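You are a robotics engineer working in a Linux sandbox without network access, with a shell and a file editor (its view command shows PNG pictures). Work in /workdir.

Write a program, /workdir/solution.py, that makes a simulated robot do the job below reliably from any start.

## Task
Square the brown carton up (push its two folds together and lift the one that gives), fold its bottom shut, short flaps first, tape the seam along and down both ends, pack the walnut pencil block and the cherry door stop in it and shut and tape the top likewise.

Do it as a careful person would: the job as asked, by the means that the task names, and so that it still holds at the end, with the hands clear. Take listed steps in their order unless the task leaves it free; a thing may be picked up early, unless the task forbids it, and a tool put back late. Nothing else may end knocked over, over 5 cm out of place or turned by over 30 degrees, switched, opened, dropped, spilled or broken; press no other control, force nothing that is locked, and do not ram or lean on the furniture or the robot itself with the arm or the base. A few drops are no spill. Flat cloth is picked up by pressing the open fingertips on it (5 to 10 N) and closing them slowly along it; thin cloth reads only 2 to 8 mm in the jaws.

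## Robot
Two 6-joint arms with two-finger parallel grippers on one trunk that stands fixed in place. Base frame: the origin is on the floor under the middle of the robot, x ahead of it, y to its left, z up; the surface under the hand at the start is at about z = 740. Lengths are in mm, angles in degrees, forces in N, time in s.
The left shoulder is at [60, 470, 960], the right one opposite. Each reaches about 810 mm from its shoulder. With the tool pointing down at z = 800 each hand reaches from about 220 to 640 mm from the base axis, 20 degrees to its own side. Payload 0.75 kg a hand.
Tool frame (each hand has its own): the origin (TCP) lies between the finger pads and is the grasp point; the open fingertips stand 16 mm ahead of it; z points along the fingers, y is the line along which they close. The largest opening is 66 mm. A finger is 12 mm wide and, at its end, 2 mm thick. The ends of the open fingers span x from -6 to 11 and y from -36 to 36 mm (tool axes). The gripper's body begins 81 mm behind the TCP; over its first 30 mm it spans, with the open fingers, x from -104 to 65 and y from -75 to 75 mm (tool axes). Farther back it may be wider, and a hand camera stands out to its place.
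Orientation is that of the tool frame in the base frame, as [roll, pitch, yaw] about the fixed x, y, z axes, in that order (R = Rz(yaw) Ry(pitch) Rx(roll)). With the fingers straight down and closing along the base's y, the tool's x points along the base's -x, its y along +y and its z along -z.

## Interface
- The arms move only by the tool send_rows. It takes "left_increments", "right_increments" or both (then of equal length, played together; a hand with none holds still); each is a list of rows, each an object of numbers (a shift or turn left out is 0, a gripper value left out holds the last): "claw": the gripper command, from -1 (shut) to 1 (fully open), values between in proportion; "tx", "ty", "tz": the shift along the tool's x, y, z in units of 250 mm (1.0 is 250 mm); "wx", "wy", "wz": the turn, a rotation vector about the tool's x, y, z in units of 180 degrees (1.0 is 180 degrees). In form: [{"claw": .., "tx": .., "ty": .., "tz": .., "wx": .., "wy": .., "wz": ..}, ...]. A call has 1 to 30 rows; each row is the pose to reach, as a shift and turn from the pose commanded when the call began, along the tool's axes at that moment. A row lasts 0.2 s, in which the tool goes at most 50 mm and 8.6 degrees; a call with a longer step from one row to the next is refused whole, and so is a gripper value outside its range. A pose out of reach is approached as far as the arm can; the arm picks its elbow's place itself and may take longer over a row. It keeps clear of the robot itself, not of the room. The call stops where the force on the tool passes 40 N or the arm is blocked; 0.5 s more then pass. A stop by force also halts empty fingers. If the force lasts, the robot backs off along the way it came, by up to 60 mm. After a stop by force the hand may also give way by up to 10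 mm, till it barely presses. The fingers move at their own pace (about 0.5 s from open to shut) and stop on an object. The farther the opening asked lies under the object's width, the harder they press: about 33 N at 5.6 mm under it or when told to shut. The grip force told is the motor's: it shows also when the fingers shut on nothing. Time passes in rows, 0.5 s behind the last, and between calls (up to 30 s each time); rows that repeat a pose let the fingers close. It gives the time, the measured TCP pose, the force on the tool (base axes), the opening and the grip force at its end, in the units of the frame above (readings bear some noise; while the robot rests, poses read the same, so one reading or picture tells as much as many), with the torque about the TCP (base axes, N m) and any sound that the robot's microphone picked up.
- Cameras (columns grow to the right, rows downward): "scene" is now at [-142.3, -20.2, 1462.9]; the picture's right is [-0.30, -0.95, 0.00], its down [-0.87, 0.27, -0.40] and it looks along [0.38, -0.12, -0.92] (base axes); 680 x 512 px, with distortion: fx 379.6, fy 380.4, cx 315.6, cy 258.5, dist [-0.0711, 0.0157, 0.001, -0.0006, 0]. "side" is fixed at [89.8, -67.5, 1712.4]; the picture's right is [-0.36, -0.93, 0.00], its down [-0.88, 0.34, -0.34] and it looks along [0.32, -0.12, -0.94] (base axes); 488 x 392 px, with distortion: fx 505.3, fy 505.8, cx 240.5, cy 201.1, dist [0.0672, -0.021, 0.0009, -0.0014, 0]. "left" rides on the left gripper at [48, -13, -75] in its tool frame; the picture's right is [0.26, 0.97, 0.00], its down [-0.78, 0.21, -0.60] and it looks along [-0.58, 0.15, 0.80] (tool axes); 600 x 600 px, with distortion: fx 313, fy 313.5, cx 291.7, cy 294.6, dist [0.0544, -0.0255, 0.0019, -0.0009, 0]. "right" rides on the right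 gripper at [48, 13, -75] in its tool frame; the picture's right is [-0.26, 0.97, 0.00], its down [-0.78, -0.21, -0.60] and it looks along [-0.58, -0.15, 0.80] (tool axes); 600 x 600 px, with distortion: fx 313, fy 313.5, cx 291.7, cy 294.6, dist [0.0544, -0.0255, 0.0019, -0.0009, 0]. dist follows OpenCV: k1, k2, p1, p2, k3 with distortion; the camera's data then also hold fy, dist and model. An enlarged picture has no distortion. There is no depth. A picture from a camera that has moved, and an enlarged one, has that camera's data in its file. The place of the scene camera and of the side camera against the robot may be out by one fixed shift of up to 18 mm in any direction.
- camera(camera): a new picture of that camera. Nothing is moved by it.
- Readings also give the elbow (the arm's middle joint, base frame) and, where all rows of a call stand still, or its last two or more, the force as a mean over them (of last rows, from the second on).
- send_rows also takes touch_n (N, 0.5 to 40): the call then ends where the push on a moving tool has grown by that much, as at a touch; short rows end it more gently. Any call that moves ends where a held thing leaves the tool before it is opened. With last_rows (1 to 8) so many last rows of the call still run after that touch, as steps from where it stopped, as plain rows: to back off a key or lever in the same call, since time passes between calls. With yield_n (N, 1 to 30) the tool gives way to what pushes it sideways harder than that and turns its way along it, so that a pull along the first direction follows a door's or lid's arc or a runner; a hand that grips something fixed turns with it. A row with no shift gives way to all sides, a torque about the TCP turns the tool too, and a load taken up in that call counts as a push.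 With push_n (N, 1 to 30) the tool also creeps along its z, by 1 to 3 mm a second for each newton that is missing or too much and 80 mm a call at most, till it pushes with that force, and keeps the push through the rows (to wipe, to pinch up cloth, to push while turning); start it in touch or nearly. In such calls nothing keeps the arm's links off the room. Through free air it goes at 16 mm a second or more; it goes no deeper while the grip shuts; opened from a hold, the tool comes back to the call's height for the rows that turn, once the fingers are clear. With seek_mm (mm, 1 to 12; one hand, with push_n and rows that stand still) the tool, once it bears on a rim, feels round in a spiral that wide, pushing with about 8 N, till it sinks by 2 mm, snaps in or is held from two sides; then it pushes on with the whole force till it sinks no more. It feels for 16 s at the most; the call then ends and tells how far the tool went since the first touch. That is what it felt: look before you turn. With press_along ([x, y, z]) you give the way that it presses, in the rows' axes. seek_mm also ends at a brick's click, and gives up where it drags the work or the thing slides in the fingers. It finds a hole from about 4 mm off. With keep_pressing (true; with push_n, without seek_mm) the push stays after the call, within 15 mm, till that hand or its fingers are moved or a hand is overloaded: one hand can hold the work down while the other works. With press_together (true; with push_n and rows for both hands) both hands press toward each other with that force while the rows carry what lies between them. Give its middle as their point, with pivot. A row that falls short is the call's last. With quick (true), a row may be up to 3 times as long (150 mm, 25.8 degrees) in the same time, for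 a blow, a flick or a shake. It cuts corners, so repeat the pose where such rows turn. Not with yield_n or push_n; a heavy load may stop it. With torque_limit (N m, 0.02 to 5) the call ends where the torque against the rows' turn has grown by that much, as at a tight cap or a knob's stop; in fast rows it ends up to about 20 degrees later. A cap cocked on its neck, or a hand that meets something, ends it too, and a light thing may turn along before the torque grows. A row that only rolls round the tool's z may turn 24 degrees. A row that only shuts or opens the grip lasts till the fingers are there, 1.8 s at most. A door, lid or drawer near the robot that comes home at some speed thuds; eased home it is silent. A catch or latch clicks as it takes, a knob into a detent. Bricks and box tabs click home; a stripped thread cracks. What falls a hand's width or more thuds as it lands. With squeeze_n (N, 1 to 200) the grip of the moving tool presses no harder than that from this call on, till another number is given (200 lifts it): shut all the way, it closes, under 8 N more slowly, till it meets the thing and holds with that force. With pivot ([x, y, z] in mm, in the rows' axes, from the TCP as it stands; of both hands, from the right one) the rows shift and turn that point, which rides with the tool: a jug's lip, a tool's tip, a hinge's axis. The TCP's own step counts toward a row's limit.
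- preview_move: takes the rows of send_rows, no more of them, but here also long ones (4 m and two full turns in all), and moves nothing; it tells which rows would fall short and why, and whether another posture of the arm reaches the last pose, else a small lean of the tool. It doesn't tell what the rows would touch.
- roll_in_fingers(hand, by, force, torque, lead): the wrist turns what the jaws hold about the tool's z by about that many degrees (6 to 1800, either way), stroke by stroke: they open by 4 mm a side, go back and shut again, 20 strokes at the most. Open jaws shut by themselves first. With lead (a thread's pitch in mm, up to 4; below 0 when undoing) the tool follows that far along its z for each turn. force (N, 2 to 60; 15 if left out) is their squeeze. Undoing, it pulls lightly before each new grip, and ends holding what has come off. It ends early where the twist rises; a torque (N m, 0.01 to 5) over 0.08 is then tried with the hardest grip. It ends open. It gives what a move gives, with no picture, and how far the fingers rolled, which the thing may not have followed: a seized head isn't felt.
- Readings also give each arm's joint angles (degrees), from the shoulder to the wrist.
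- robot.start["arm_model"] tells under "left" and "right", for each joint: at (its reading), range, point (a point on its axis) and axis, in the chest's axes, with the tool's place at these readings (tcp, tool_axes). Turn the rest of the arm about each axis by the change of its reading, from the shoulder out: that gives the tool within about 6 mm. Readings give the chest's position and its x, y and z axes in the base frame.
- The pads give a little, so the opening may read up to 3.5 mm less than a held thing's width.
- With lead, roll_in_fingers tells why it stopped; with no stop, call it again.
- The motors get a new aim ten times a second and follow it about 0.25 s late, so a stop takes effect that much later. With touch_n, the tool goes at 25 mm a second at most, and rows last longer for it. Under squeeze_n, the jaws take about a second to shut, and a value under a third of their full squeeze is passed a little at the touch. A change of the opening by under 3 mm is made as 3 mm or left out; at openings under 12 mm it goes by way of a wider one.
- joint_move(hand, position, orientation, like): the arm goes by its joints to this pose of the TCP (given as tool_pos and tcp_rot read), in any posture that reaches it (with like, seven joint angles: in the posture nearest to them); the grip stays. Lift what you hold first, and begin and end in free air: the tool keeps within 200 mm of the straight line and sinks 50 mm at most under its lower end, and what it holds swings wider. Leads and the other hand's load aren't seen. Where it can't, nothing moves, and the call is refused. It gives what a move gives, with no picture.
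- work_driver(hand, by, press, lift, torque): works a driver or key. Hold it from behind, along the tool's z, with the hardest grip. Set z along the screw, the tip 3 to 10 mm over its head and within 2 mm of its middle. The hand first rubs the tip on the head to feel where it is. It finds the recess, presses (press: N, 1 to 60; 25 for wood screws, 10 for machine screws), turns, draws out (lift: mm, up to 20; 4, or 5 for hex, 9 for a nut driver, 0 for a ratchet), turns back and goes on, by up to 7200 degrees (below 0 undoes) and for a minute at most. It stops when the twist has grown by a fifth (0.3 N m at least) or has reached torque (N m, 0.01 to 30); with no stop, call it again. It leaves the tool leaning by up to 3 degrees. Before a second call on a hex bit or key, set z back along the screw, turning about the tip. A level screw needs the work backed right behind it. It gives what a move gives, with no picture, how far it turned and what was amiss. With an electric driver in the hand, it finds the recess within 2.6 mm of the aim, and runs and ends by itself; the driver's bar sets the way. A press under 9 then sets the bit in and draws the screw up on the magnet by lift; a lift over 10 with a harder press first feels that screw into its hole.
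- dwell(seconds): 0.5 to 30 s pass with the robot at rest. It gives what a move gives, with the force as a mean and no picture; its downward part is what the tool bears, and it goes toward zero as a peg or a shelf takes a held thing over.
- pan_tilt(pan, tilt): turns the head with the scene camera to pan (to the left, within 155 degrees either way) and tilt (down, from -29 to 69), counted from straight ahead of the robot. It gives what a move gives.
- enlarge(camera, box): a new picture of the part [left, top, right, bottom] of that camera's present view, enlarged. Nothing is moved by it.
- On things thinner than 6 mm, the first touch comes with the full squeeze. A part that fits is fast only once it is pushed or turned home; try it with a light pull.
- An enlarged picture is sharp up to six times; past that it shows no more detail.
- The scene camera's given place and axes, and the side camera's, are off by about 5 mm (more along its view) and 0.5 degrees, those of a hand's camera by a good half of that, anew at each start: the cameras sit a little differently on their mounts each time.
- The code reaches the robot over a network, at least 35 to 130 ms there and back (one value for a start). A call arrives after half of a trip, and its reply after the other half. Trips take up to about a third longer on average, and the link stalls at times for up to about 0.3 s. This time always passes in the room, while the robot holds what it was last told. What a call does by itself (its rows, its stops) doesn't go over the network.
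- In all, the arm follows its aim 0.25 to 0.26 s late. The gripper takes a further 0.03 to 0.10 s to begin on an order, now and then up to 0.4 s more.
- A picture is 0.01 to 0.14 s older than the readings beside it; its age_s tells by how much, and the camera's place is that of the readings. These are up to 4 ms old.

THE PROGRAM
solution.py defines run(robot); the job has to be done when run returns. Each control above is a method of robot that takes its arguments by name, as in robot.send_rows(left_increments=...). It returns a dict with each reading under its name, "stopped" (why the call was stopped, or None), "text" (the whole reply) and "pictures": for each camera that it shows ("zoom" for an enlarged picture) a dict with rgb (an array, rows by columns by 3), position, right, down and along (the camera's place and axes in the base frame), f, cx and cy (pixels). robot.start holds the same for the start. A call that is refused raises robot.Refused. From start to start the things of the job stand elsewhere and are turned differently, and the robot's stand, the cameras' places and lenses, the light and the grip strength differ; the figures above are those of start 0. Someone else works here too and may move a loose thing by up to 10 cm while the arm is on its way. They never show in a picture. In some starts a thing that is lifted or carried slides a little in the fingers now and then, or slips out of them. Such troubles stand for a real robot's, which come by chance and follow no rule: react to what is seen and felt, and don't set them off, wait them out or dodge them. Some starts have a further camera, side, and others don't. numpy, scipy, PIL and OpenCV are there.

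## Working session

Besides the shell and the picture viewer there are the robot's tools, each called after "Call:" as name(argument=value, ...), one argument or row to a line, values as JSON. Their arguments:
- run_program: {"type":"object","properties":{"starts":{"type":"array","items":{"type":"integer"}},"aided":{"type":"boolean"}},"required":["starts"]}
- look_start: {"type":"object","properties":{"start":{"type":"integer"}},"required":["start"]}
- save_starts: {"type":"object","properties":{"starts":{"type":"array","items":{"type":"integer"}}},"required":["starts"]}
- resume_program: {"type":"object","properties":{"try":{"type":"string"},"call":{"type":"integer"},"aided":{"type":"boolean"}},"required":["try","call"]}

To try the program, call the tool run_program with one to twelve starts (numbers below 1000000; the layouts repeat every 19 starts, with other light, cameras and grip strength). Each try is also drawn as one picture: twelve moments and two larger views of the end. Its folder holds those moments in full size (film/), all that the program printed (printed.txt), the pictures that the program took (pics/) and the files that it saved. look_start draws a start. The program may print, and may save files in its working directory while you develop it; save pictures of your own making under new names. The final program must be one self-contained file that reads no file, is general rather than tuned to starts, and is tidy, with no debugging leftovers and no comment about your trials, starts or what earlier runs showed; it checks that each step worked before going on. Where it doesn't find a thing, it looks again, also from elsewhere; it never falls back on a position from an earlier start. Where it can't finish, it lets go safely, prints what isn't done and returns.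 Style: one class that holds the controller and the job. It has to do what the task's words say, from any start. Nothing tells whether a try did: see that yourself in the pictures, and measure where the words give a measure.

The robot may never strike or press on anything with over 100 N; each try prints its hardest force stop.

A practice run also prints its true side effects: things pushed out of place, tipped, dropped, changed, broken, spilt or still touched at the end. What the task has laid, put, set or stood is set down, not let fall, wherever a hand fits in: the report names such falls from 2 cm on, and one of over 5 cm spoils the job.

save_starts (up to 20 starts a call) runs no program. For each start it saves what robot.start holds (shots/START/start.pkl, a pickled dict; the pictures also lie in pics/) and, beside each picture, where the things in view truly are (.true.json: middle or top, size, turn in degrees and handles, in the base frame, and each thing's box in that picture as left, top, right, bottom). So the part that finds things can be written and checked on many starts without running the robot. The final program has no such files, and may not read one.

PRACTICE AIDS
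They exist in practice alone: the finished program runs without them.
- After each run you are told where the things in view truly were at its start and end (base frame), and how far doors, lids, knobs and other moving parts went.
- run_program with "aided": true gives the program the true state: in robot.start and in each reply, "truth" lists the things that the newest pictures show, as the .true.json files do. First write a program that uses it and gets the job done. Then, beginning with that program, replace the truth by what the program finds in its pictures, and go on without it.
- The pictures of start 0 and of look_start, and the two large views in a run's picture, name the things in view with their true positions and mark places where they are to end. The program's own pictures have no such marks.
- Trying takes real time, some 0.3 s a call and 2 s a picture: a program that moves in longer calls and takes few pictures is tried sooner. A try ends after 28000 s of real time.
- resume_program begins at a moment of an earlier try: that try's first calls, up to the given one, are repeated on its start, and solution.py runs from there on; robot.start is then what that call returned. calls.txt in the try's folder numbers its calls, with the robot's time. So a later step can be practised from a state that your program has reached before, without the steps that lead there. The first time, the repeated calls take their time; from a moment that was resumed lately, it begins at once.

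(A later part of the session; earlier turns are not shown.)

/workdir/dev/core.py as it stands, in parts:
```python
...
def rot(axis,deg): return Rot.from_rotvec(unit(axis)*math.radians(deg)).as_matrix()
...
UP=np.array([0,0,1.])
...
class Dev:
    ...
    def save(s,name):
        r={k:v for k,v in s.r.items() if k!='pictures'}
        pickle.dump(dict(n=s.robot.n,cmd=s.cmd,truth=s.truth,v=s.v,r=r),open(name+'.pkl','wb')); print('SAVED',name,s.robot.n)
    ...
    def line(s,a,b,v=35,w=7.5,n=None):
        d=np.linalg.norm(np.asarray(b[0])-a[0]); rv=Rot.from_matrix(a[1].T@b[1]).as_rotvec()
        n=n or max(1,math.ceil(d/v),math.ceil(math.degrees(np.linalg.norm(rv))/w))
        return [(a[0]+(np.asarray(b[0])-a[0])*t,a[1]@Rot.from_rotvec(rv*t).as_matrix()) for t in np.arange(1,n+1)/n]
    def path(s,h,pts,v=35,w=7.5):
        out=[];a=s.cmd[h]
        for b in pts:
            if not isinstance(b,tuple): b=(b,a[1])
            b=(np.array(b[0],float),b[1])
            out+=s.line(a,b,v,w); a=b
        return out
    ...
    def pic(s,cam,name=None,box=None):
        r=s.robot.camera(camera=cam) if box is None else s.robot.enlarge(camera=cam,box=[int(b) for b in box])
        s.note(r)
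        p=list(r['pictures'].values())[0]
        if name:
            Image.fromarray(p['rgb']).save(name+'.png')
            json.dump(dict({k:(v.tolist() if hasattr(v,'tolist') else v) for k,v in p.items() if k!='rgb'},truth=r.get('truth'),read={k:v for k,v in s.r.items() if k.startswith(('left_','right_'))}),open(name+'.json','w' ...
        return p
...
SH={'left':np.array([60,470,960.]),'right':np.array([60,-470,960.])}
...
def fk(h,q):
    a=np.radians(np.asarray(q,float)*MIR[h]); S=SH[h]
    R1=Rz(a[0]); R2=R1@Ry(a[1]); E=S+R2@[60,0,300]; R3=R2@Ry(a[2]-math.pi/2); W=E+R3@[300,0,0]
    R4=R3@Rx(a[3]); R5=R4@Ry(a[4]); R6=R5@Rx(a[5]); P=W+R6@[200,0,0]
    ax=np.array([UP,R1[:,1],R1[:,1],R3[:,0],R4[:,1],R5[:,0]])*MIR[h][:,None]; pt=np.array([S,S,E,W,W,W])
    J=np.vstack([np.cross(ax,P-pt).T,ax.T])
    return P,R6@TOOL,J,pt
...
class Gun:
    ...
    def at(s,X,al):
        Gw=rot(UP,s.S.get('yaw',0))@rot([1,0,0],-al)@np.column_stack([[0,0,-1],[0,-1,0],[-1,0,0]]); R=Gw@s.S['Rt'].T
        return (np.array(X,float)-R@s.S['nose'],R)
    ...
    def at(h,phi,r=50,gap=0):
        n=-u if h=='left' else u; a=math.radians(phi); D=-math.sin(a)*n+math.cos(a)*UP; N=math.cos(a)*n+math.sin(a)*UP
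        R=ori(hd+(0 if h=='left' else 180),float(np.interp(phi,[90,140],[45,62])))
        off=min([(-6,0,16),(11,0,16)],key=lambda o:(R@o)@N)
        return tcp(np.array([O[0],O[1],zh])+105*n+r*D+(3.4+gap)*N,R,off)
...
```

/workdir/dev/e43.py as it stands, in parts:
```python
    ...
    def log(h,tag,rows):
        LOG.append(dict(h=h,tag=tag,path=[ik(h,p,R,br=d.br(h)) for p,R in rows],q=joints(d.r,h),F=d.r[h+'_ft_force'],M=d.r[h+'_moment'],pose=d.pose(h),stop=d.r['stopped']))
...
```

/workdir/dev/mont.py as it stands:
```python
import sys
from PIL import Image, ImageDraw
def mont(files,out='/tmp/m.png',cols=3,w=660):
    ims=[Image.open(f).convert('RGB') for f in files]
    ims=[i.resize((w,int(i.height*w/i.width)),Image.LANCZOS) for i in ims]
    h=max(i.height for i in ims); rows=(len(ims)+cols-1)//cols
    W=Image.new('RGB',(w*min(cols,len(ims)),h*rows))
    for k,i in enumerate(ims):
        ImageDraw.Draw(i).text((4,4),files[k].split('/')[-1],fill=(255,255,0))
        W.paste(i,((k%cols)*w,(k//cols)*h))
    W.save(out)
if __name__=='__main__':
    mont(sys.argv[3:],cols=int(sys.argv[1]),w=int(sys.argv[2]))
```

```bash
cd /workdir/dev; cat > a2.py <<'E'
import sys; sys.path.insert(0,'.')
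from core import *
np.set_printoptions(precision=1)
L=pickle.load(open(f'../runs/059_start15/cal.pkl','rb'))
for h in SH:
    E=[e for e in L if e['h']==h]
    print(h,'fk err',np.abs([fk(h,e['q'])[0]-e['pose'][0] for e in E]).max(0))
    for e in E[:30 if h=='left' else 16]:
        P=np.array(e['path']); print(e['tag'][0],P[-1].round(),'mv',P[-1]-P[0],'err',e['q']-P[-1],'dp',(e['pose'][0]-fk(h,P[-1])[0]).round())
E
python3 a2.py | tr -s ' '
```

```text
left fk err [0.8 1.1 1.3]
b [ 46. 62. 35. 41. 53. -69.] mv [ 22.3 84.8 -89. 34.7 -6.8 -50. ] err [ 0. 0.1 -0.3 -0.3 0.5 0.5] dp [-0. 1. 0.]
b [ 48. 48. 44. 18. 67. -62.] mv [ 2.1 -13.7 9.2 -23.2 13.5 6.9] err [-0.1 2. -1.1 0.4 -0.2 0.1] dp [ 2. -2. -15.]
s [ 47. 49. 44. 18. 67. -63.] mv [-0.5 0.5 -0.5 0.2 0.2 -0.6] err [ 0.2 1.4 -0.2 -0. -0.2 0.4] dp [ -2. -1. -14.]
s [ 46. 49. 41. 18. 70. -63.] mv [-1.2 0.2 -2.7 0.1 2.8 -0.4] err [ 0.2 1. -0.3 -0.1 0.2 0.4] dp [-2. -1. -9.]
s [ 46. 40. 56. 20. 56. -67.] mv [ 0.2 -8.6 15.3 1.3 -13.4 -3.6] err [ 0.1 1.8 -1.1 -0.4 0.8 0.2] dp [ -0. -1. -13.]
b [ 43. 36. 53. 10. 78. -43.] mv [-3.7 -4.4 -3.5 -9.2 21.5 23.5] err [-0. 1.1 0.5 0.6 -0.2 -0.2] dp [ -2. -0. -14.]
s [ 46. 31. 68. 6. 65. -40.] mv [ 3.1 -4.3 15.3 -4.7 -12.8 2.9] err [-0.2 1.5 -0.5 0.7 0.3 -0.6] dp [ -0. -1. -11.]
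s [ 45. 30. 70. 5. 65. -41.] mv [-0.6 -1. 2.4 -0.9 0.4 -0.6] err [ 0.2 1.4 -0.6 0.2 0. 0.4] dp [ -1. -3. -10.]
s [ 41. 38. 54. 5. 75. -44.] mv [ -3.9 7.3 -16.7 0.7 9.7 -3.2] err [ 0.1 -0. -0.1 -0.1 -0. 0.5] dp [-1. -1. 1.]
b [46. 43. 55. 25. 66. 21.] mv [ 5.2 5.2 0.9 19.8 -8.8 65.3] err [-0.1 -0.1 -0.8 -0.1 0.6 -0.2] dp [1. 0. 6.]
s [47. 41. 58. 25. 65. 17.] mv [ 0.6 -2.1 2.9 0. -1.3 -4.2] err [-0.2 2. -1.2 0.2 0.7 0.2] dp [ 2. 1. -13.]
s [47. 43. 54. 25. 66. 17.] mv [-0.4 2. -3.3 -0.1 1.3 0.2] err [ 0.2 -0.4 0.3 0.2 -0.2 -0.1] dp [-3. -1. 2.]
s [48. 44. 51. 22. 66. 19.] mv [ 1.3 1.3 -3.1 -3.4 -0.4 1.7] err [-0.2 0.2 -0.5 0.6 0.4 -0.2] dp [ 0. -1. 3.]
b [54. 26. 80. 3. 51. 63.] mv [ 6.2 -18.2 29.2 -18.7 -15.3 44.4] err [ 0. 1.2 -0.5 0.2 0.3 -0.3] dp [-1. -1. -9.]
s [53. 23. 82. 3. 52. 62.] mv [-1.1 -2.8 1.3 0.5 1.6 -1.2] err [ 0.2 1.1 -0.2 -0.2 -0.2 0.1] dp [-1. -1. -8.]
s [53. 23. 80. 3. 54. 62.] mv [-0.2 0.2 -1.4 0. 1.2 -0.1] err [ 0.2 0.8 0.8 -0.1 -0.2 0. ] dp [ -4. 2. -12.]
s [54. 23. 81. 6. 52. 63.] mv [ 0.8 -0.6 0.9 2.7 -1.1 1.4] err [ 0. 1. -0.2 0. 0.3 -0.1] dp [-0. 0. -8.]
b [ 34. 29. 80. 43. 56. -86.] mv [ -20.2 6.8 -1.4 37.1 3.9 -149.2] err [-0. -0.3 0.2 0. 0.2 0.1] dp [-2. 1. 2.]
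s [ 34. 30. 78. 42. 57. -84.] mv [ 0.1 0.2 -1.8 -0.7 1.1 1.4] err [-0.1 -0.3 0.4 0.5 0.1 -0.1] dp [-1. 1. 2.]
s [ 35. 26. 77. 40. 60. -80.] mv [ 1.2 -3.3 -1. -1.9 2.4 4.4] err [-0.3 1.6 0. 0.4 0.2 -0.1] dp [ 1. 2. -14.]
s [ 37. 29. 71. 31. 64. -69.] mv [ 2.3 2.7 -5.7 -9.6 3.7 11.1] err [-0.1 -0.2 0.3 0.6 -0.1 -0.4] dp [-1. 0. 2.]
b [ 42. 49. 62. 58. 46. -72.] mv [ 4.4 20.4 -9.7 27.5 -17.9 -3.4] err [-0. -0.3 0.1 -0.8 0.3 0.6] dp [-1. 2. 1.]
s [ 42. 51. 58. 57. 46. -70.] mv [ 0.5 1.9 -3.3 -1.2 0.4 2. ] err [-0.1 -0.2 0.1 -0.1 0. 0.3] dp [1. 1. 2.]
s [ 43. 50. 60. 58. 43. -73.] mv [ 0.6 -1.1 2.2 0.8 -2.9 -2.6] err [-0.1 1.1 -1.3 -0.8 0.9 0.7] dp [ 1. 0. -5.]
b [ 62. 42. 58. -7. 64. -165.] mv [ 18.9 -8.7 -2. -64.5 20.8 -92.3] err [-0.3 1.6 -0.2 0.6 0.1 -0.2] dp [ -0. 2. -15.]
s [ 62. 48. 56. -7. 61. -165.] mv [ 0.1 6. -2.8 -0.2 -3.2 0.6] err [-0.1 -0.3 -0.4 0.3 0.7 -0.3] dp [-0. 2. 4.]
s [ 63. 45. 61. -7. 58. -163.] mv [ 0.7 -3. 5.8 -0.4 -2.7 1.2] err [ 0.1 1.6 -0.9 -0. 0.4 0. ] dp [ -0. 1. -11.]
s [ 62. 45. 61. -7. 58. -164.] mv [-0.3 0.1 -0.2 0.1 0.1 -0.4] err [ 0.3 1.4 -0.4 -0.2 0.2 0.3] dp [ -3. 0. -11.]
b [ 45. 38. 62. 16. 70. -53.] mv [-17.4 -6.5 1.2 23.2 12.1 110.3] err [ 0. 1.5 -0.4 0.1 0. -0.7] dp [ -0. 0. -12.]
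s [ 43. 42. 63. 17. 67. -56.] mv [-1.3 3.6 0.7 0.7 -3.7 -2.6] err [ 0.1 -0.1 -0.6 -0. 0.4 -0.2] dp [-1. -2. 5.]
right fk err [0.9 0.8 1. ]
b [ 37. 12. 87. 1. 78. -101.] mv [ 64.5 25.8 -26.5 -1.8 1.9 -72.9] err [-0.1 -0.5 0.5 0.4 -0.1 -0.1] dp [-2. -1. 2.]
s [ 41. 14. 85. -7. 77. -89.] mv [ 3.6 1.4 -1.5 -7.8 -0.5 11.6] err [-0.1 -0.4 0.3 0.3 -0. -0.3] dp [-2. -1. 2.]
s [ 41. 13. 85. -8. 81. -93.] mv [ 0.1 -1. -0.5 -0.3 3.9 -4.1] err [-0.2 0.6 0.5 0.4 -0.5 0.1] dp [-0. -0. -7.]
s [ 34. 14. 83. -6. 88. -99.] mv [-6.5 1.4 -2. 2. 6.8 -5.5] err [ 0.1 -0.5 0.6 0.2 -0.6 0. ] dp [-2. 0. 1.]
b [52. 23. 80. -8. 69. 56.] mv [ 17.9 8.9 -3.3 -2.5 -18.4 154.7] err [-0.1 -0.2 0.1 0.3 0.5 -0.5] dp [-1. -2. 1.]
s [54. 25. 69. -9. 87. 56.] mv [ 1.4 1.8 -10.7 -1.3 17.7 -0.2] err [-0.3 -0.4 0.4 0.3 -0.2 -0.2] dp [ 0. -2. 2.]
s [ 56. 25. 68. -12. 89. 48.] mv [ 2.4 0.7 -1.1 -3.1 1.7 -7.9] err [-0.1 -0.6 0.5 0.3 -0.4 0.1] dp [-1. -1. 2.]
s [ 54. 19. 78. -13. 82. 49.] mv [-1.6 -6.4 10. -0.9 -7.2 0.9] err [ 0. 1.3 -0.7 0.4 0.2 -0.5] dp [-0. 3. -7.]
b [ 23. 6. 112. 0. 48. -97.] mv [ -30.9 -12.8 34.7 13.8 -34.2 -146. ] err [-0. 1. -0.5 0.6 0.2 -0.2] dp [ 0. 1. -5.]
s [ 21. 5. 112. 0. 45. -90.] mv [-2.1 -1.8 -0.2 0. -2.8 7.6] err [-0.1 1.1 -0. 1.1 0.1 -1. ] dp [-2. 1. -7.]
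s [ 20. 7. 109. 2. 44. -89.] mv [-1.1 2.5 -3.4 1.9 -0.5 1.2] err [-0. -0.2 0.4 0.7 0.1 -1. ] dp [-3. 1. -0.]
s [ 24. 4. 118. 0. 39. -83.] mv [ 4.2 -3.4 9.2 -2. -5.9 5.3] err [-0.3 1. -0.3 1. -0. -1.1] dp [ 1. 0. -4.]
b [ 30. -4. 116. 17. 51. -44.] mv [ 6. -8.1 -2.2 16.5 12.2 39. ] err [-0.5 0.7 0.7 0.4 -0.3 -1.2] dp [-1. -3. -8.]
s [ 29. -7. 122. 17. 41. -33.] mv [-1. -2.9 5.5 0.1 -9.6 11.2] err [-0.1 1. -0.4 0.9 0.3 -0.8] dp [ 0. 2. -3.]
s [ 31. -9. 125. 15. 35. -29.] mv [ 1.7 -1.4 3.6 -2.3 -5.7 3.7] err [-0.4 0.7 -0.3 0.7 0.1 -0.8] dp [ 1. -0. -3.]
s [ 28. -9. 125. 17. 37. -33.] mv [-2.9 -0.6 -0.2 1.9 1.5 -3.9] err [ 0. 0.6 -0.1 0.4 -0.2 -0.3] dp [ 0. 1. -3.]
```

```bash
cd /workdir; R=runs/059_start3; python3 dev/mont.py 4 400 $R/scene0.png $R/scene1.png $R/left03.png $R/left08.png $R/right02.png $R/right07.png $R/lshut.png $R/rshut.png; python3 -c "
import json;j=json.load(open('$R/scene1.json'));print({k:v for k,v in j.items() if k not in('truth','read')});j=json.load(open('$R/left03.json'));print({k:v for k,v in j.items() if k not in('truth',)})"
```

```text
{'position': [-120.7, -18.6, 1482.3], 'right': [-0.2103, -0.9776, 0.0], 'down': [-0.7715, 0.166, -0.6143], 'along': [0.6005, -0.1292, -0.7891], 'f': 930.9, 'cx': 253.5, 'cy': 245.1, 'age_s': 0.092}
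{'position': [474.3, 156.4, 913.7], 'right': [0.9248, -0.349, -0.1514], 'down': [0.0738, -0.2257, 0.9714], 'along': [-0.3733, -0.9095, -0.1829], 'f': 313.0, 'cx': 291.7, 'cy': 294.6, 'fy': 313.5, 'dist': [0.0544, -0.0255, 0.0019, -0.0009, 0.0], 'model': 'radial', 'age_s': 0.065, 'read': {'left_tool_pos': [440.7, 75.7, 893.4], 'left_tcp_rot': [177.9, 43.1, 57.1], 'left_ft_force': [-4.3, 2.9, -0.1], 'left_moment': [0.03, -0.08, 0.07], 'left_gripper_width': 65.9, 'left_finger_force': 0.1, 'left_joint angles': [31.6, 42.0, 0.0, 68.2, 45.3, 74.2, -105.2], 'left_elbow': [268.9, 341.9, 1143.1], 'right_tool_pos': [328.5, -597.3, 1011.5], 'right_tcp_rot': [178.8, 4.8, 179.9], 'right_ft_force': [1.1, -0.8, 0.1], 'right_moment': [-0.02, 0.04, 0.0], 'right_gripper_width': 65.9, 'right_finger_force': 0.0, 'right_joint angles': [-27.5, -13.2, 0.0, 113.9, 3.3, 75.7, -28.2], 'right_elbow': [50.0, -465.1, 1265.9]}}
```

View /tmp/m.png

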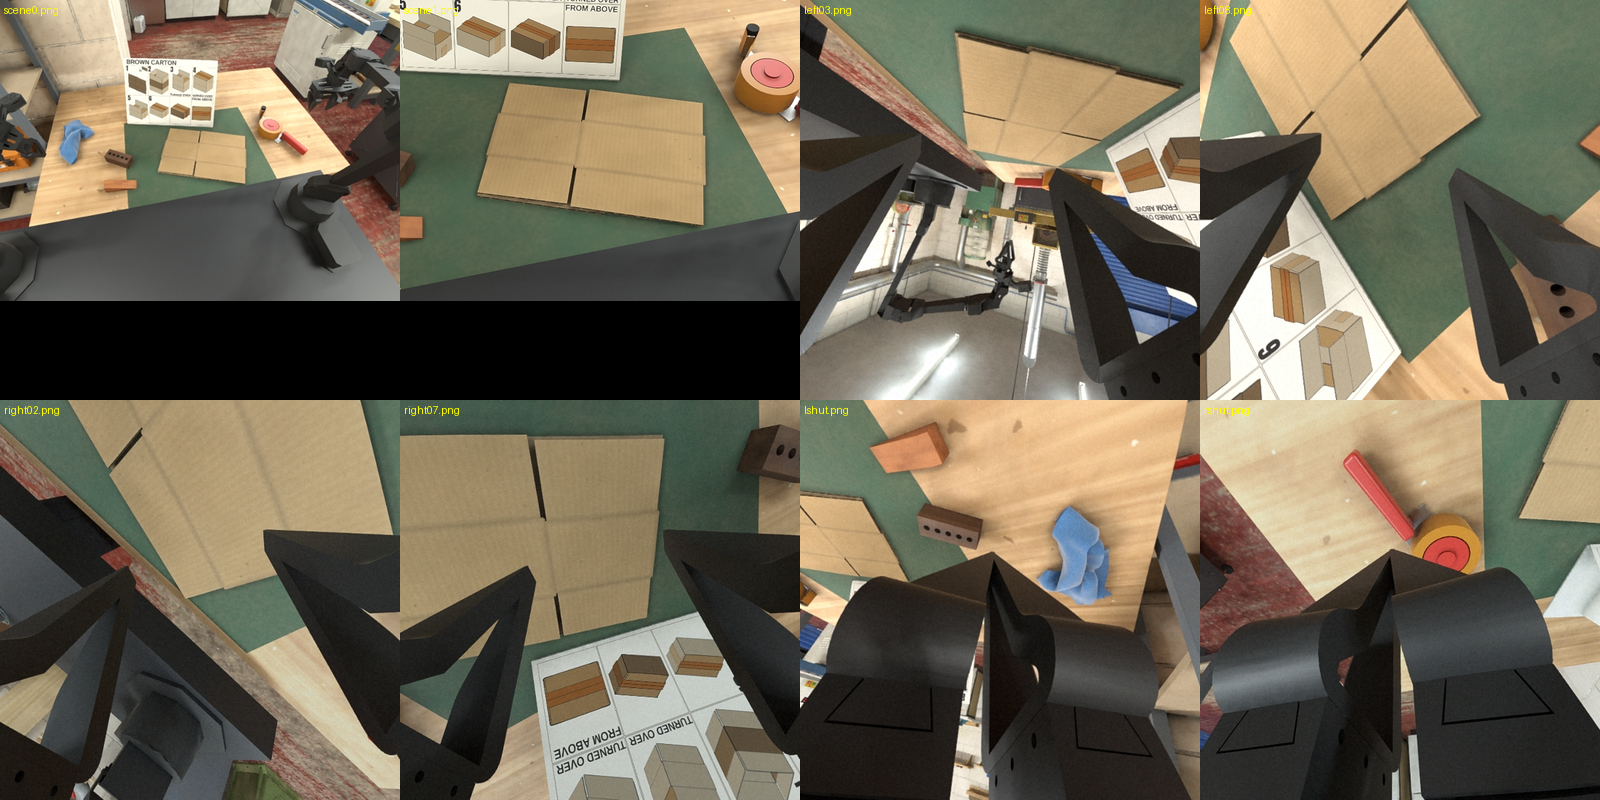

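```bash
cd /workdir/dev; cat > vis.py <<'E'
from scipy.spatial import ConvexHull
from scipy.ndimage import gaussian_filter1d, maximum_filter1d
TABLE=740.
def spin(v): return Rot.from_rotvec(np.radians(v)).as_matrix()
def solid(points,creases=False,step=9.):
    """A convex body: its face planes and points strewn along its edges."""
    V=np.array(points,float); hull=ConvexHull(V)
    planes=np.unique(hull.equations.round(5)+0.,axis=0); on=np.abs(V@planes[:,:3].T+planes[:,3])<.02
    P,T,F=[],[],[]
    for i in range(len(V)):
        for j in range(i):
            f=np.flatnonzero(on[i]&on[j]); L=np.linalg.norm(V[j]-V[i])
            if len(f)==2 and L>4.5:
                n=max(1,int(L/step))
                for t in (np.arange(n)+.5)/n: P.append(V[i]+(V[j]-V[i])*t); T.append((V[j]-V[i])/L); F.append(f)
    F=np.array(F); sharp=np.einsum('ij,ij->i',planes[F[:,0],:3],planes[F[:,1],:3])<.8
    return dict(planes=planes,P=np.array(P),T=np.array(T),F=F,crease=sharp&creases,mid=V.mean(0))
def cuboid(*spans): return np.array(np.meshgrid(*spans)).reshape(3,-1).T
LONG,SHORT,CARD,FLAP=105.,75.,3.4,75.5
HINGE=(50.8,47.2)
PLATES=[solid(cuboid((-a,a),(-b,b),(-CARD/2,CARD/2))) for a,b in [(LONG,HINGE[0])]*2+[(SHORT,HINGE[1])]*2]+[solid(cuboid((-a,a),(0,FLAP),(-CARD/2,CARD/2))) for a in [104.,104.,71.5,71.5]*2]
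def plates(R,O,shear,flaps):
    """Poses of the walls front, back, left, right, then of their bottom flaps and their top flaps."""
    a,b,c=R.T; s,k=math.sin(math.radians(shear)),math.cos(math.radians(shear)); d=k*a+s*c; m=k*c-s*a
    walls=[(np.array([np.cross(b,n),b,n]).T,O+h+n*CARD/2) for h,n in((-SHORT*d,-c),(SHORT*d,c),(-LONG*a,m),(LONG*a,-m))]
    out=list(walls)
    for i,f in enumerate(np.radians(flaps)):
        W,mid=walls[i%4]; e=1 if i>3 else -1; s,k=math.sin(f),math.cos(f)
        out.append((W@np.array([[e,0,0],[0,e*k,e*s],[0,-s,k]]),mid+e*HINGE[i%4>1]*b))
    return out
def lens(pic): return (pic['f'],pic.get('fy',pic['f']),pic['cx'],pic['cy'],*np.array(pic.get('dist',np.zeros(5)))[:4])
def project(L,cam,X):
    Q=(X-cam[1])@cam[0]; z=np.maximum(Q[...,2],1.); x,y=Q[...,0]/z,Q[...,1]/z; r=np.minimum(x*x+y*y,2.2); k=1+L[4]*r+L[5]*r*r
    return np.stack([L[0]*(x*k+2*L[6]*x*y+L[7]*(r+2*x*x))+L[2],L[1]*(y*k+L[6]*(r+2*y*y)+2*L[7]*x*y)+L[3]],-1)
def logcolour(rgb):
    g=np.log(cv2.GaussianBlur(rgb.astype(np.float32),(0,0),.8)+6)
    return np.dstack([g.mean(2),g[...,0]-g[...,1],g[...,1]-g[...,2]])
def ramp(v,a,b): return np.clip((v-a)/(b-a),0,1)
def brown(c): return ramp(c[...,1],.03,.09)*ramp(c[...,2],.1,.2)*ramp(c[...,0],3.3,3.7)
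def outline(bodies,poses,eye,skip=None):
    """The edge points that an eye sees: body, place, direction."""
    B,P,T=[],[],[]
    for i,(s,(R,t)) in enumerate(zip(bodies,poses)):
        front=(s['planes'][:,:3]@(R.T@(eye-t))+s['planes'][:,3]>0)[s['F']]; keep=(front[:,0]!=front[:,1])|(front[:,0]&s['crease'])
        if skip: keep&=~skip(i,s['P'])
        B.append(np.full(keep.sum(),i)); P.append(s['P'][keep]); T.append(s['T'][keep])
    B,P,T=np.concatenate(B),np.vstack(P),np.vstack(T); X=place(poses,B,P); seen=X[:,2]>TABLE-30
    for i,(s,(R,t)) in enumerate(zip(bodies,poses)):
        N=s['planes'][:,:3]@R.T; a=(X-t)@N.T+s['planes'][:,3]-.2; b=(eye-X)@N.T; b[np.abs(b)<1e-9]=1e-9; u=-a/b
        lo=np.where(b<0,u,0).max(1); hi=np.where(b>0,u,1).min(1); seen&=(B==i)|(np.maximum(lo,2/np.linalg.norm(eye-X,axis=1))>hi)
    return B[seen],P[seen],T[seen]
def place(poses,B,P):
    return np.einsum('nij,nj->ni',np.array([p[0] for p in poses])[B],P)+np.array([p[1] for p in poses])[B]
def probe(view,bodies,build,x,spread,like,skip):
    """Edge strength across each expected edge point, and how the point moves with the unknowns."""
    poses,cam=build(x); L=view['lens']; B,P,T=outline(bodies,poses,cam[1],skip and (lambda i,P:skip(x,i,P))); X=place(poses,B,P); uv=project(L,cam,X); H,W=view['log'].shape[:2]
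    tang=project(L,cam,place(poses,B,P+T))-uv; size=np.linalg.norm(tang,axis=1); depth=(X-cam[1])@cam[0][:,2]
    ok=(uv[:,0]>3)&(uv[:,0]<W-4)&(uv[:,1]>3)&(uv[:,1]<H-4)&(depth>25)&(size>.25*L[0]/np.maximum(depth,1))
    B,P,uv,tang,scale=B[ok],P[ok],uv[ok],tang[ok]/size[ok,None],L[0]/depth[ok]
    if not len(B): return None
    mids=np.array([s['mid'] for s in bodies])[B]; n=tang@[[0,1],[-1,0]]
    n*=np.sign(np.einsum('ij,ij->i',uv-project(L,cam,place(poses,B,P+.05*(mids-P))),n)+1e-9)[:,None]
    J=np.zeros((len(B),spread.shape[1]))
    for k in range(spread.shape[1]):
        p2,c2=build(x+.02*spread[:,k]); J[:,k]=np.einsum('ij,ij->i',project(L,c2,place(p2,B,P))-uv,n)/.02
    return dict(view=view,B=B,uv=uv,n=n,t=tang,J=J,scale=scale,like=like)
def profile(p,reach):
    s=np.arange(-reach-4,reach+5.); img=p['view']['log']; C=0
    for k in(-4,-2,0,2,4):
        G=(p['uv'][:,None]+p['t'][:,None]*k+p['n'][:,None]*s[:,None]).astype(np.float32); C=C+cv2.remap(img,G[...,0],G[...,1],cv2.INTER_LINEAR,borderMode=cv2.BORDER_REPLICATE)/5
    g=np.linalg.norm((C[:,5:-3]-C[:,3:-5])*[.5,1.2,.7],axis=2); own=p['like'](C[:,:-8]*.5+C[:,1:-7]*.5)
    return g,own
def search(probes,mean,cov,rng,rounds=8,count=900):
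    """Narrow a cloud of guesses down to those whose edges lie on edges of the pictures."""
    J=np.vstack([p['J'] for p in probes]); reach=int(np.clip(3*np.sqrt(np.einsum('ij,jk,ik->i',J,cov,J)).max(),8,110)); S=[]
    for p in probes:
        g,own=profile(p,reach); S.append(g*g/(g*g+.03**2)*own*(g>=maximum_filter1d(g,3,axis=1)))
    S=np.vstack(S); widths=np.array([1,2,4,8,16,32.]); k=np.arange(-reach,reach+1.); levels=[]
    for w in widths:
        blur=np.minimum(gaussian_filter1d(S,w,axis=1,mode='constant')*w*2.5,maximum_filter1d(S,int(4*w+1),axis=1)); levels.append(blur)
    levels=np.array(levels,np.float32); rows=np.arange(len(J)); step=np.zeros(len(mean)); gain=min(.25,60/len(J))
    for it in range(rounds):
        sd=np.sqrt(np.einsum('ij,jk,ik->i',J,cov,J)); table=levels[np.clip(np.round(np.log2(sd*.4+1e-6)),0,5).astype(int),rows].ravel()
        D=step+rng.standard_normal((count,len(mean)))@np.linalg.cholesky(cov).T
        idx=np.clip(np.rint(D@J.T).astype(int)+reach,0,2*reach)+rows*(2*reach+1)
        score=gain*table[idx].sum(1)-.5*((D+mean)**2).sum(1); top=D[np.argsort(-score)[:count//12]]
        cov=.75*np.cov(top.T).reshape(cov.shape)+.25*cov; step=top.mean(0)
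    return step,cov
def polish(probes,mean,width):
    J=np.vstack([p['J'] for p in probes]); reach=int(3*width+2); out=[]
    for p in probes:
        g,own=profile(p,reach); a,b,c=g[:,:-2],g[:,1:-1],g[:,2:]; at=np.arange(1-reach,reach)+np.clip(.5*(a-c)/np.minimum(a-2*b+c,-1e-6),-.5,.5)
        S=b*b/(b*b+.03**2)*own[:,1:-1]*(b>=a)*(b>=c); tol=width*np.maximum(1,p['scale']/1.5)[:,None]
        S=S*np.exp(-.5*(at/tol)**2); k=S.argmax(1); r=np.arange(len(k)); out.append((at[r,k],S[r,k],np.hypot(.7,.9*p['scale']),own[:,reach]))
    off,hit,sd,own=[np.concatenate(v) for v in zip(*out)]; w=hit*(hit>.1)/sd**2/4
    info=J.T@(J*w[:,None])+np.eye(len(mean))
    return np.linalg.solve(info,J.T@(w*off)-mean),info,hit,own
def fit(views,bodies,build,x0,spread,like=brown,skip=None,wide=2,seed=0):
    """Fit a model to pictures. build(x, view) gives the bodies' poses and the camera; the prior is x0 + spread @ noise."""
    rng=np.random.default_rng(seed); z=np.zeros(spread.shape[1]); cov=np.eye(len(z))
    for width in [0]*wide+[2.5,1.8,1.5,1.5]:
        probes=[probe(v,bodies,lambda x:build(x,v),x0+spread@z,spread,like,skip) for v in views]; probes=[p for p in probes if p]
        if not probes: return None
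        if width: step,info,hit,own=polish(probes,z,width)
        else: step,cov=search(probes,z,cov,rng); cov=cov*3+np.eye(len(z))*.004
        z=z+step
    return dict(x=x0+spread@z,cov=spread@np.linalg.inv(info)@spread.T,z=z,hits=hit.sum(),share=hit.sum()/max(own.sum(),1),count=len(hit),probes=probes,hit=hit)
E
cat > vt.py <<'E'
import sys,time; sys.path.insert(0,'/workdir/dev')
exec(open('/workdir/dev/core.py').read()); exec(open('/workdir/dev/vis.py').read())
def load(f):
    j=json.load(open(f+'.json')); j['rgb']=np.array(Image.open(f+'.png').convert('RGB')); return view(j)
def view(j):
    U,_,V=np.linalg.svd(np.column_stack([j['right'],j['down'],j['along']]))
    return dict(j,lens=lens(j),log=logcolour(j['rgb']),cam=(U@V,np.array(j['position'],float)))
def draw(res,k=0,scale=1):
    p=res['probes'][k]; im=cv2.resize(p['view']['rgb'],None,fx=scale,fy=scale,interpolation=cv2.INTER_CUBIC); o=sum(len(q['B']) for q in res['probes'][:k])
    for uv,t,h in zip(p['uv'],p['t'],res['hit'][o:]):
        a,b=[tuple(((uv+s*t+.5)*scale*16-8).astype(int).tolist()) for s in(-2,2)]; cv2.line(im,a,b,(0,255,255) if h>.3 else (255,0,0),1,cv2.LINE_AA,4)
    return im
def sheet(ims,cols,w,name='/tmp/m.png'):
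    ims=[cv2.resize(i,(w,int(w*i.shape[0]/i.shape[1])),interpolation=cv2.INTER_AREA) for i in ims]; h=max(i.shape[0] for i in ims); S=np.zeros((h*-(-len(ims)//cols),w*cols,3),np.uint8)
    for k,i in enumerate(ims): S[k//cols*h:k//cols*h+i.shape[0],k%cols*w:k%cols*w+w]=i
    Image.fromarray(S).save(name)
def flat(c,yaw,sh=2.):
    R=rot(UP,yaw); O=np.array([c[0],c[1],TABLE+CARD])+R@[75*math.cos(math.radians(sh)),0,75*math.sin(math.radians(sh))]; return R,O
def skip(fl): return lambda i,P:(np.abs(np.abs(P[:,1])-HINGE[i>1])<.1)&(np.abs(np.array(fl)[i+4*(P[:,1]>0)])<15) if i<4 else (P[:,1]<.1)&(abs(fl[i-4])<15)
E
cat > a3.py <<'E'
exec(open('/workdir/dev/vt.py').read())
run='/workdir/runs/059_start3/'; R,O=flat([434,-149],-112); poses=plates(R,O,2,np.zeros(8)); ims=[]
for n in('scene1','left03','left08','right02','right07','right10'):
    v=load(run+n); C,c=v['cam']; t=time.time()
    build=lambda x,v:(poses,(spin(x[3:])@C,c+x[:3]))
    r=fit([v],PLATES,build,np.zeros(6),np.diag([8,8,8,2.5,2.5,2.5]),skip=lambda x,i,P:skip(np.zeros(8))(i,P)); print(n,r['x'],np.sqrt(np.diag(r['cov'])),round(r['share'],2),r['count'],round(time.time()-t,2)); ims.append(draw(r))
sheet(ims,3,600)
E
python3 a3.py
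```

```text
scene1 [-6.1  7.  -2.7 -0.3  0.1 -0.6] [2.6 4.1 3.1 0.2 0.2 0.2] 0.82 218 0.1
left03 [10.   7.1  4.2 -4.5  3.1  4.5] [1.8 0.7 1.3 0.2 0.2 0.2] 0.85 201 0.09
left08 [ 1.4 11.   4.1 -4.6  2.   4. ] [1.8 0.8 1.5 0.2 0.3 0.2] 0.75 173 0.09
right02 [-0.2 -1.4 -1.  -0.9  0.1 -3.1] [3.7 4.2 3.  0.6 0.8 0.4] 0.82 90 0.06
right07 [-1.4  6.8 -0.1  0.3 -0.6 -3.4] [2.4 1.7 1.5 0.3 0.5 0.1] 0.89 170 0.08
right10 [-2.8 -1.3 -0.5  1.8 -0.3 -3. ] [2.3 2.1 1.3 0.3 0.4 0.2] 0.87 150 0.08
```

View /tmp/m.png

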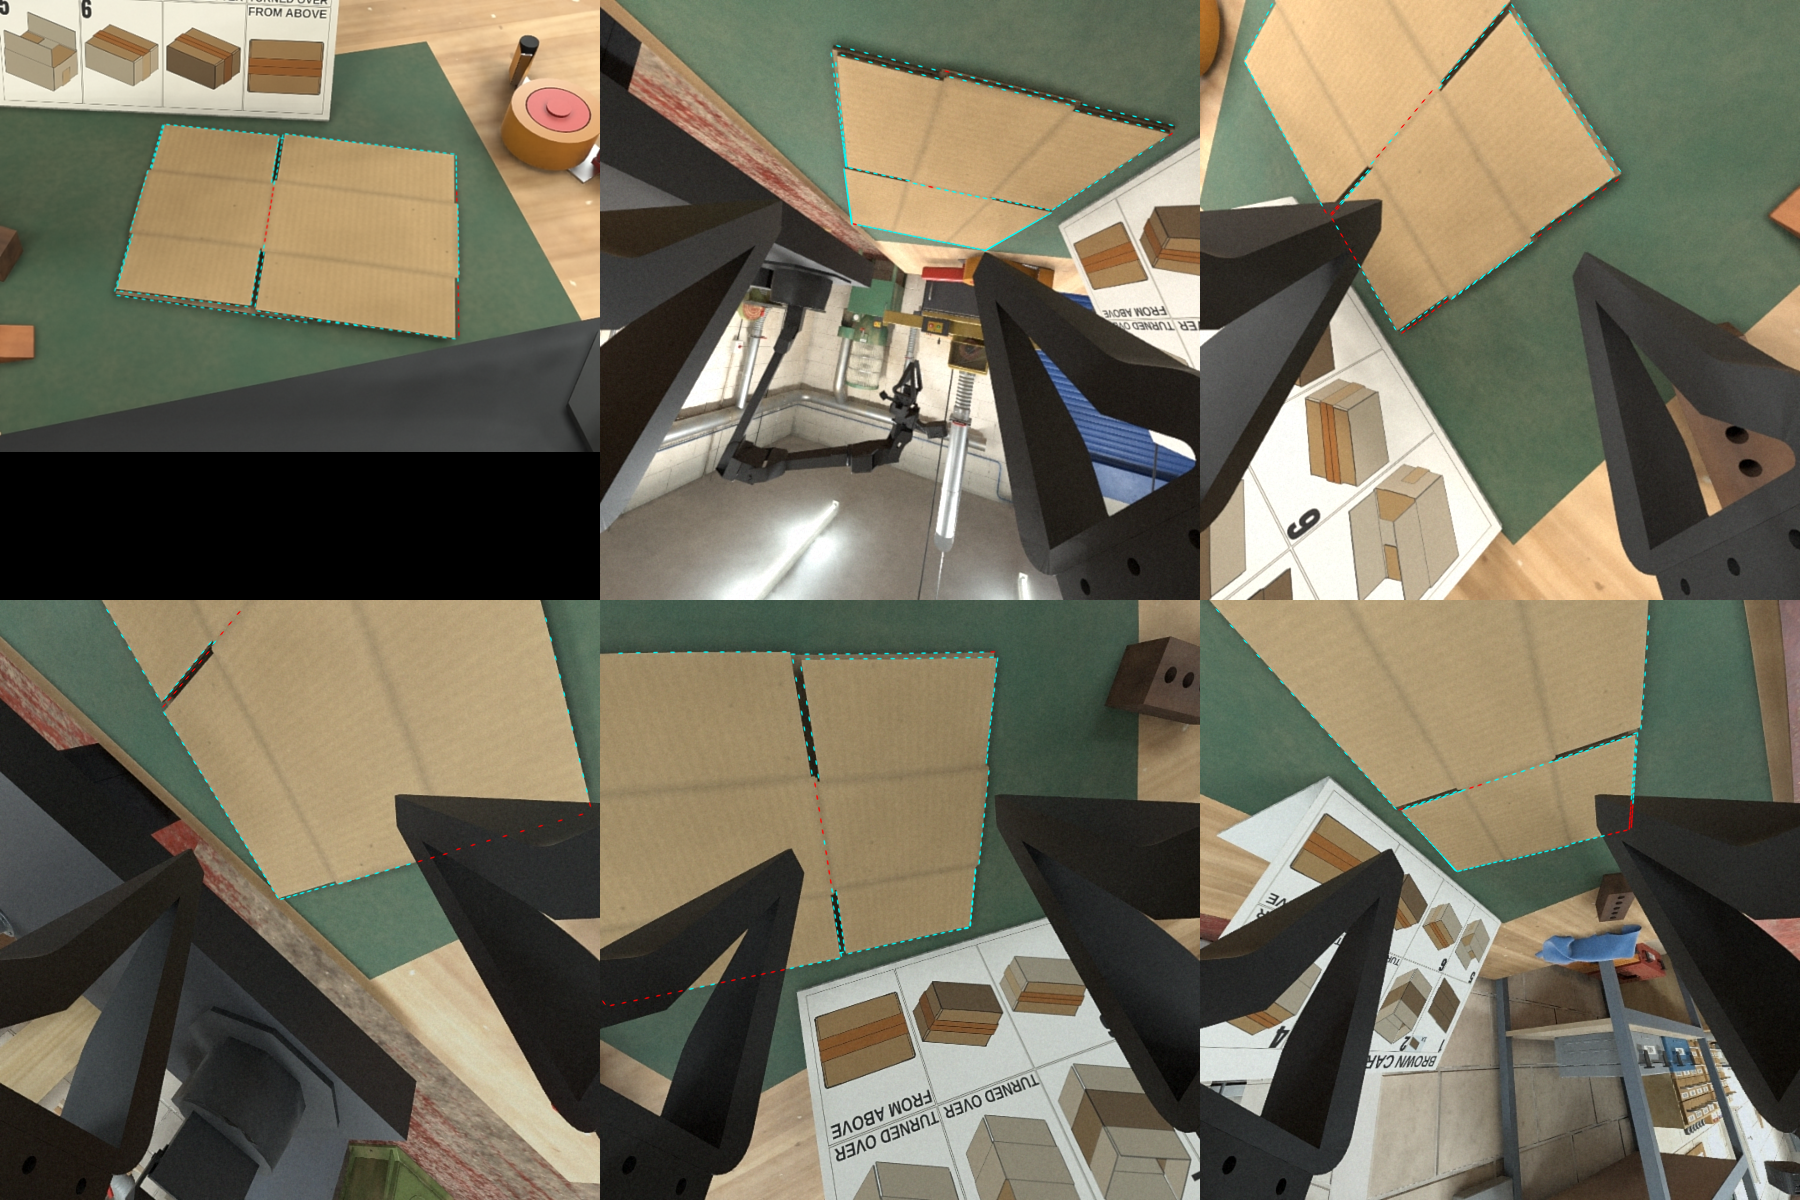

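```bash
cd /workdir/dev; cat > a4.py <<'E'
exec(open('/workdir/dev/vt.py').read())
OUT={}
for run,c,yaw in(('059_start3',[434,-149],-112),('059_start15',[445,-130],-90)):
    R,O=flat(c,yaw); poses=plates(R,O,2,np.zeros(8)); L=pickle.load(open(f'../runs/{run}/cal.pkl','rb')); z={h:np.zeros(6) for h in SH}
    for e in L:
        P=np.array(e['path']); h=e['h']
        for dq in np.diff(P,axis=0): z[h]=np.clip(z[h]+dq/1.,-1,1)
        if 'pic' not in e: continue
        v=load(f'../runs/{run}/'+e['pic']); C,cp=v['cam']
        build=lambda x,v:(poses,(spin(x[3:])@C,cp+x[:3]))
        r=max((fit([v],PLATES,build,np.zeros(6),np.diag([12,12,12,4,4,4.]),skip=lambda x,i,P:skip(np.zeros(8))(i,P),seed=s) for s in range(3)),key=lambda r:r['hits'] if r else 0)
        if r: OUT.setdefault((run,h),[]).append(dict(x=r['x'],cov=r['cov'],share=r['share'],hits=r['hits'],q=e['q'],cam=v['cam'],z=z[h].copy(),pic=e['pic'],pose=e['pose']))
pickle.dump(OUT,open('/tmp/a4.pkl','wb'))
E
python3 a4.py; cat > a5.py <<'E'
exec(open('/workdir/dev/vt.py').read())
np.set_printoptions(precision=2)
OUT=pickle.load(open('/tmp/a4.pkl','rb'))
def design(h,e,terms):
    P,R,J,pt=fk(h,e['q']); cp=e['cam'][1]; ax=J[3:]; Jc=np.vstack([np.cross(ax.T,cp-pt).T*math.pi/180,ax]); cols=[]; pr=[]
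    tau=gravity(h,e['q'])
    if 'o' in terms: cols.append(Jc); pr+=[3]*6
    if 'm' in terms: cols.append(np.block([[R,0*R],[0*R,R]])); pr+=[3]*3+[.4]*3
    if 'g' in terms: cols.append(Jc[:,1:5]*tau[1:5]); pr+=[.5,.5,3,3]
    if 's' in terms: cols.append(Jc[:,3:]*np.tanh(tau[3:]/.05)); pr+=[1]*3
    if 'b' in terms: cols.append(Jc*e['z']); pr+=[1]*6
    if 'w' in terms: cols.append(np.vstack([np.eye(3),np.zeros((3,3))])); pr+=[3]*3
    return np.hstack(cols),np.array(pr,float)
def gravity(h,q):
    P,R,J,pt=fk(h,q); S,E,W=pt[0],pt[2],pt[3]; tau=np.zeros(6)
    for X,m,n in(((S+E)/2,.8,2),((E+W)/2,.8,3),(W+R[:,2]*60-R[:,0]*15,.8,6)):
        for j in range(n): tau[j]+=np.cross((X-pt[j])/1000,[0,0,-9.81*m])@J[3:,j]
    return tau
if __name__=='__main__':
  for (run,h),E in OUT.items():
    E=[e for e in E if e['share']>.6 and e['hits']>50]; print(run,h,len(E))
    for terms in('o','omw','omgw','omgsw','omgbw'):
        A=[design(h,e,terms)[0] for e in E]; pr=design(h,E[0],terms)[1]; Ws=[np.linalg.inv(e['cov']+np.diag([1,1,1,.04,.04,.04])) for e in E]; k=np.ones(len(E))
        for it in range(5):
            c=np.linalg.solve(sum(kk*a.T@w@a for a,w,kk in zip(A,Ws,k))+np.diag(pr**-2),sum(kk*a.T@w@e['x'] for a,w,e,kk in zip(A,Ws,E,k)))
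            res=np.array([e['x']-a@c for a,e in zip(A,E)]); chi=np.array([r@w@r for r,w in zip(res,Ws)]); k=1/(1+chi/12)
        print(' ',terms,'chi',round(np.median(chi),1),'mad',np.median(np.abs(res),0)*1.48,c if terms in('omgbw','o') else '')
E
python3 a5.py
```

```text
059_start3 left 33
  o chi 23.3 mad [5.24 3.66 3.67 0.65 0.87 0.41] [-2.   -1.41  1.88  5.49 -1.08  0.54]
  omw chi 3.7 mad [2.56 1.76 2.38 0.29 0.46 0.17] 
  omgw chi 3.1 mad [2.86 1.72 2.48 0.27 0.43 0.17] 
  omgsw chi 3.4 mad [3.09 1.78 2.31 0.26 0.43 0.16] 
  omgbw chi 3.2 mad [3.06 1.56 2.22 0.3  0.44 0.16] [-1.4   0.5  -0.6   5.14 -0.33  1.25  1.89  3.14 -3.5  -0.08 -0.29 -0.07 -0.08  0.06 -1.43 -0.49 -0.03  0.01 -0.04 -0.06 -0.03 -0.03  0.02  7.15 -5.67]
059_start3 right 33
  o chi 6.8 mad [3.05 4.35 1.4  0.64 0.64 0.17] [ 0.53 -0.31  0.29 -0.09 -1.27  3.62]
  omw chi 2.5 mad [1.61 2.85 1.62 0.33 0.26 0.16] 
  omgw chi 2.6 mad [1.8  2.93 1.56 0.32 0.27 0.17] 
  omgsw chi 2.7 mad [1.84 2.9  1.57 0.3  0.25 0.18] 
  omgbw chi 2.4 mad [1.67 3.08 1.26 0.36 0.26 0.16] [-0.32  0.61 -0.66 -0.01 -1.37  2.71  0.83 -0.19 -1.99  0.08 -0.34  0.05 -0.01  0.1  -0.05 -0.36  0.01  0.02 -0.02 -0.01 -0.03 -0.02 -6.52  3.65  0.89]
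059_start15 left 32
  o chi 5.3 mad [3.69 1.71 2.1  0.42 0.56 0.29] [-0.99  0.72 -0.95  1.6   2.52 -0.11]
  omw chi 1.8 mad [2.11 1.38 1.46 0.26 0.34 0.14] 
  omgw chi 1.9 mad [1.97 1.49 1.28 0.3  0.34 0.14] 
  omgsw chi 1.9 mad [2.04 1.45 1.3  0.29 0.34 0.14] 
  omgbw chi 2.0 mad [1.95 1.42 1.29 0.29 0.36 0.12] [-0.35  0.46 -0.44  1.48  2.54  0.46  0.36 -0.17  1.59 -0.08 -0.22 -0.01 -0.03  0.02 -0.2  -0.55 -0.01  0.   -0.    0.01 -0.01  0.03  7.35  3.17 -0.95]
059_start15 right 33
  o chi 9.8 mad [4.28 7.09 3.18 0.62 0.79 0.28] [ 0.96 -0.19  0.08 -2.54  0.18  2.72]
  omw chi 3.1 mad [3.71 2.38 2.64 0.36 0.54 0.15] 
  omgw chi 3.0 mad [3.47 2.33 2.62 0.3  0.55 0.21] 
  omgsw chi 2.9 mad [3.62 2.29 2.62 0.28 0.55 0.19] 
  omgbw chi 2.9 mad [3.47 2.31 2.64 0.28 0.52 0.18] [ 0.73  0.87 -0.73 -2.42  0.33  2.48  2.58  1.57 -4.57  0.29 -0.23  0.04 -0.02  0.08  0.4   0.43  0.01  0.02  0.03 -0.02 -0.01 -0.01  1.21  2.06  1.48]
```

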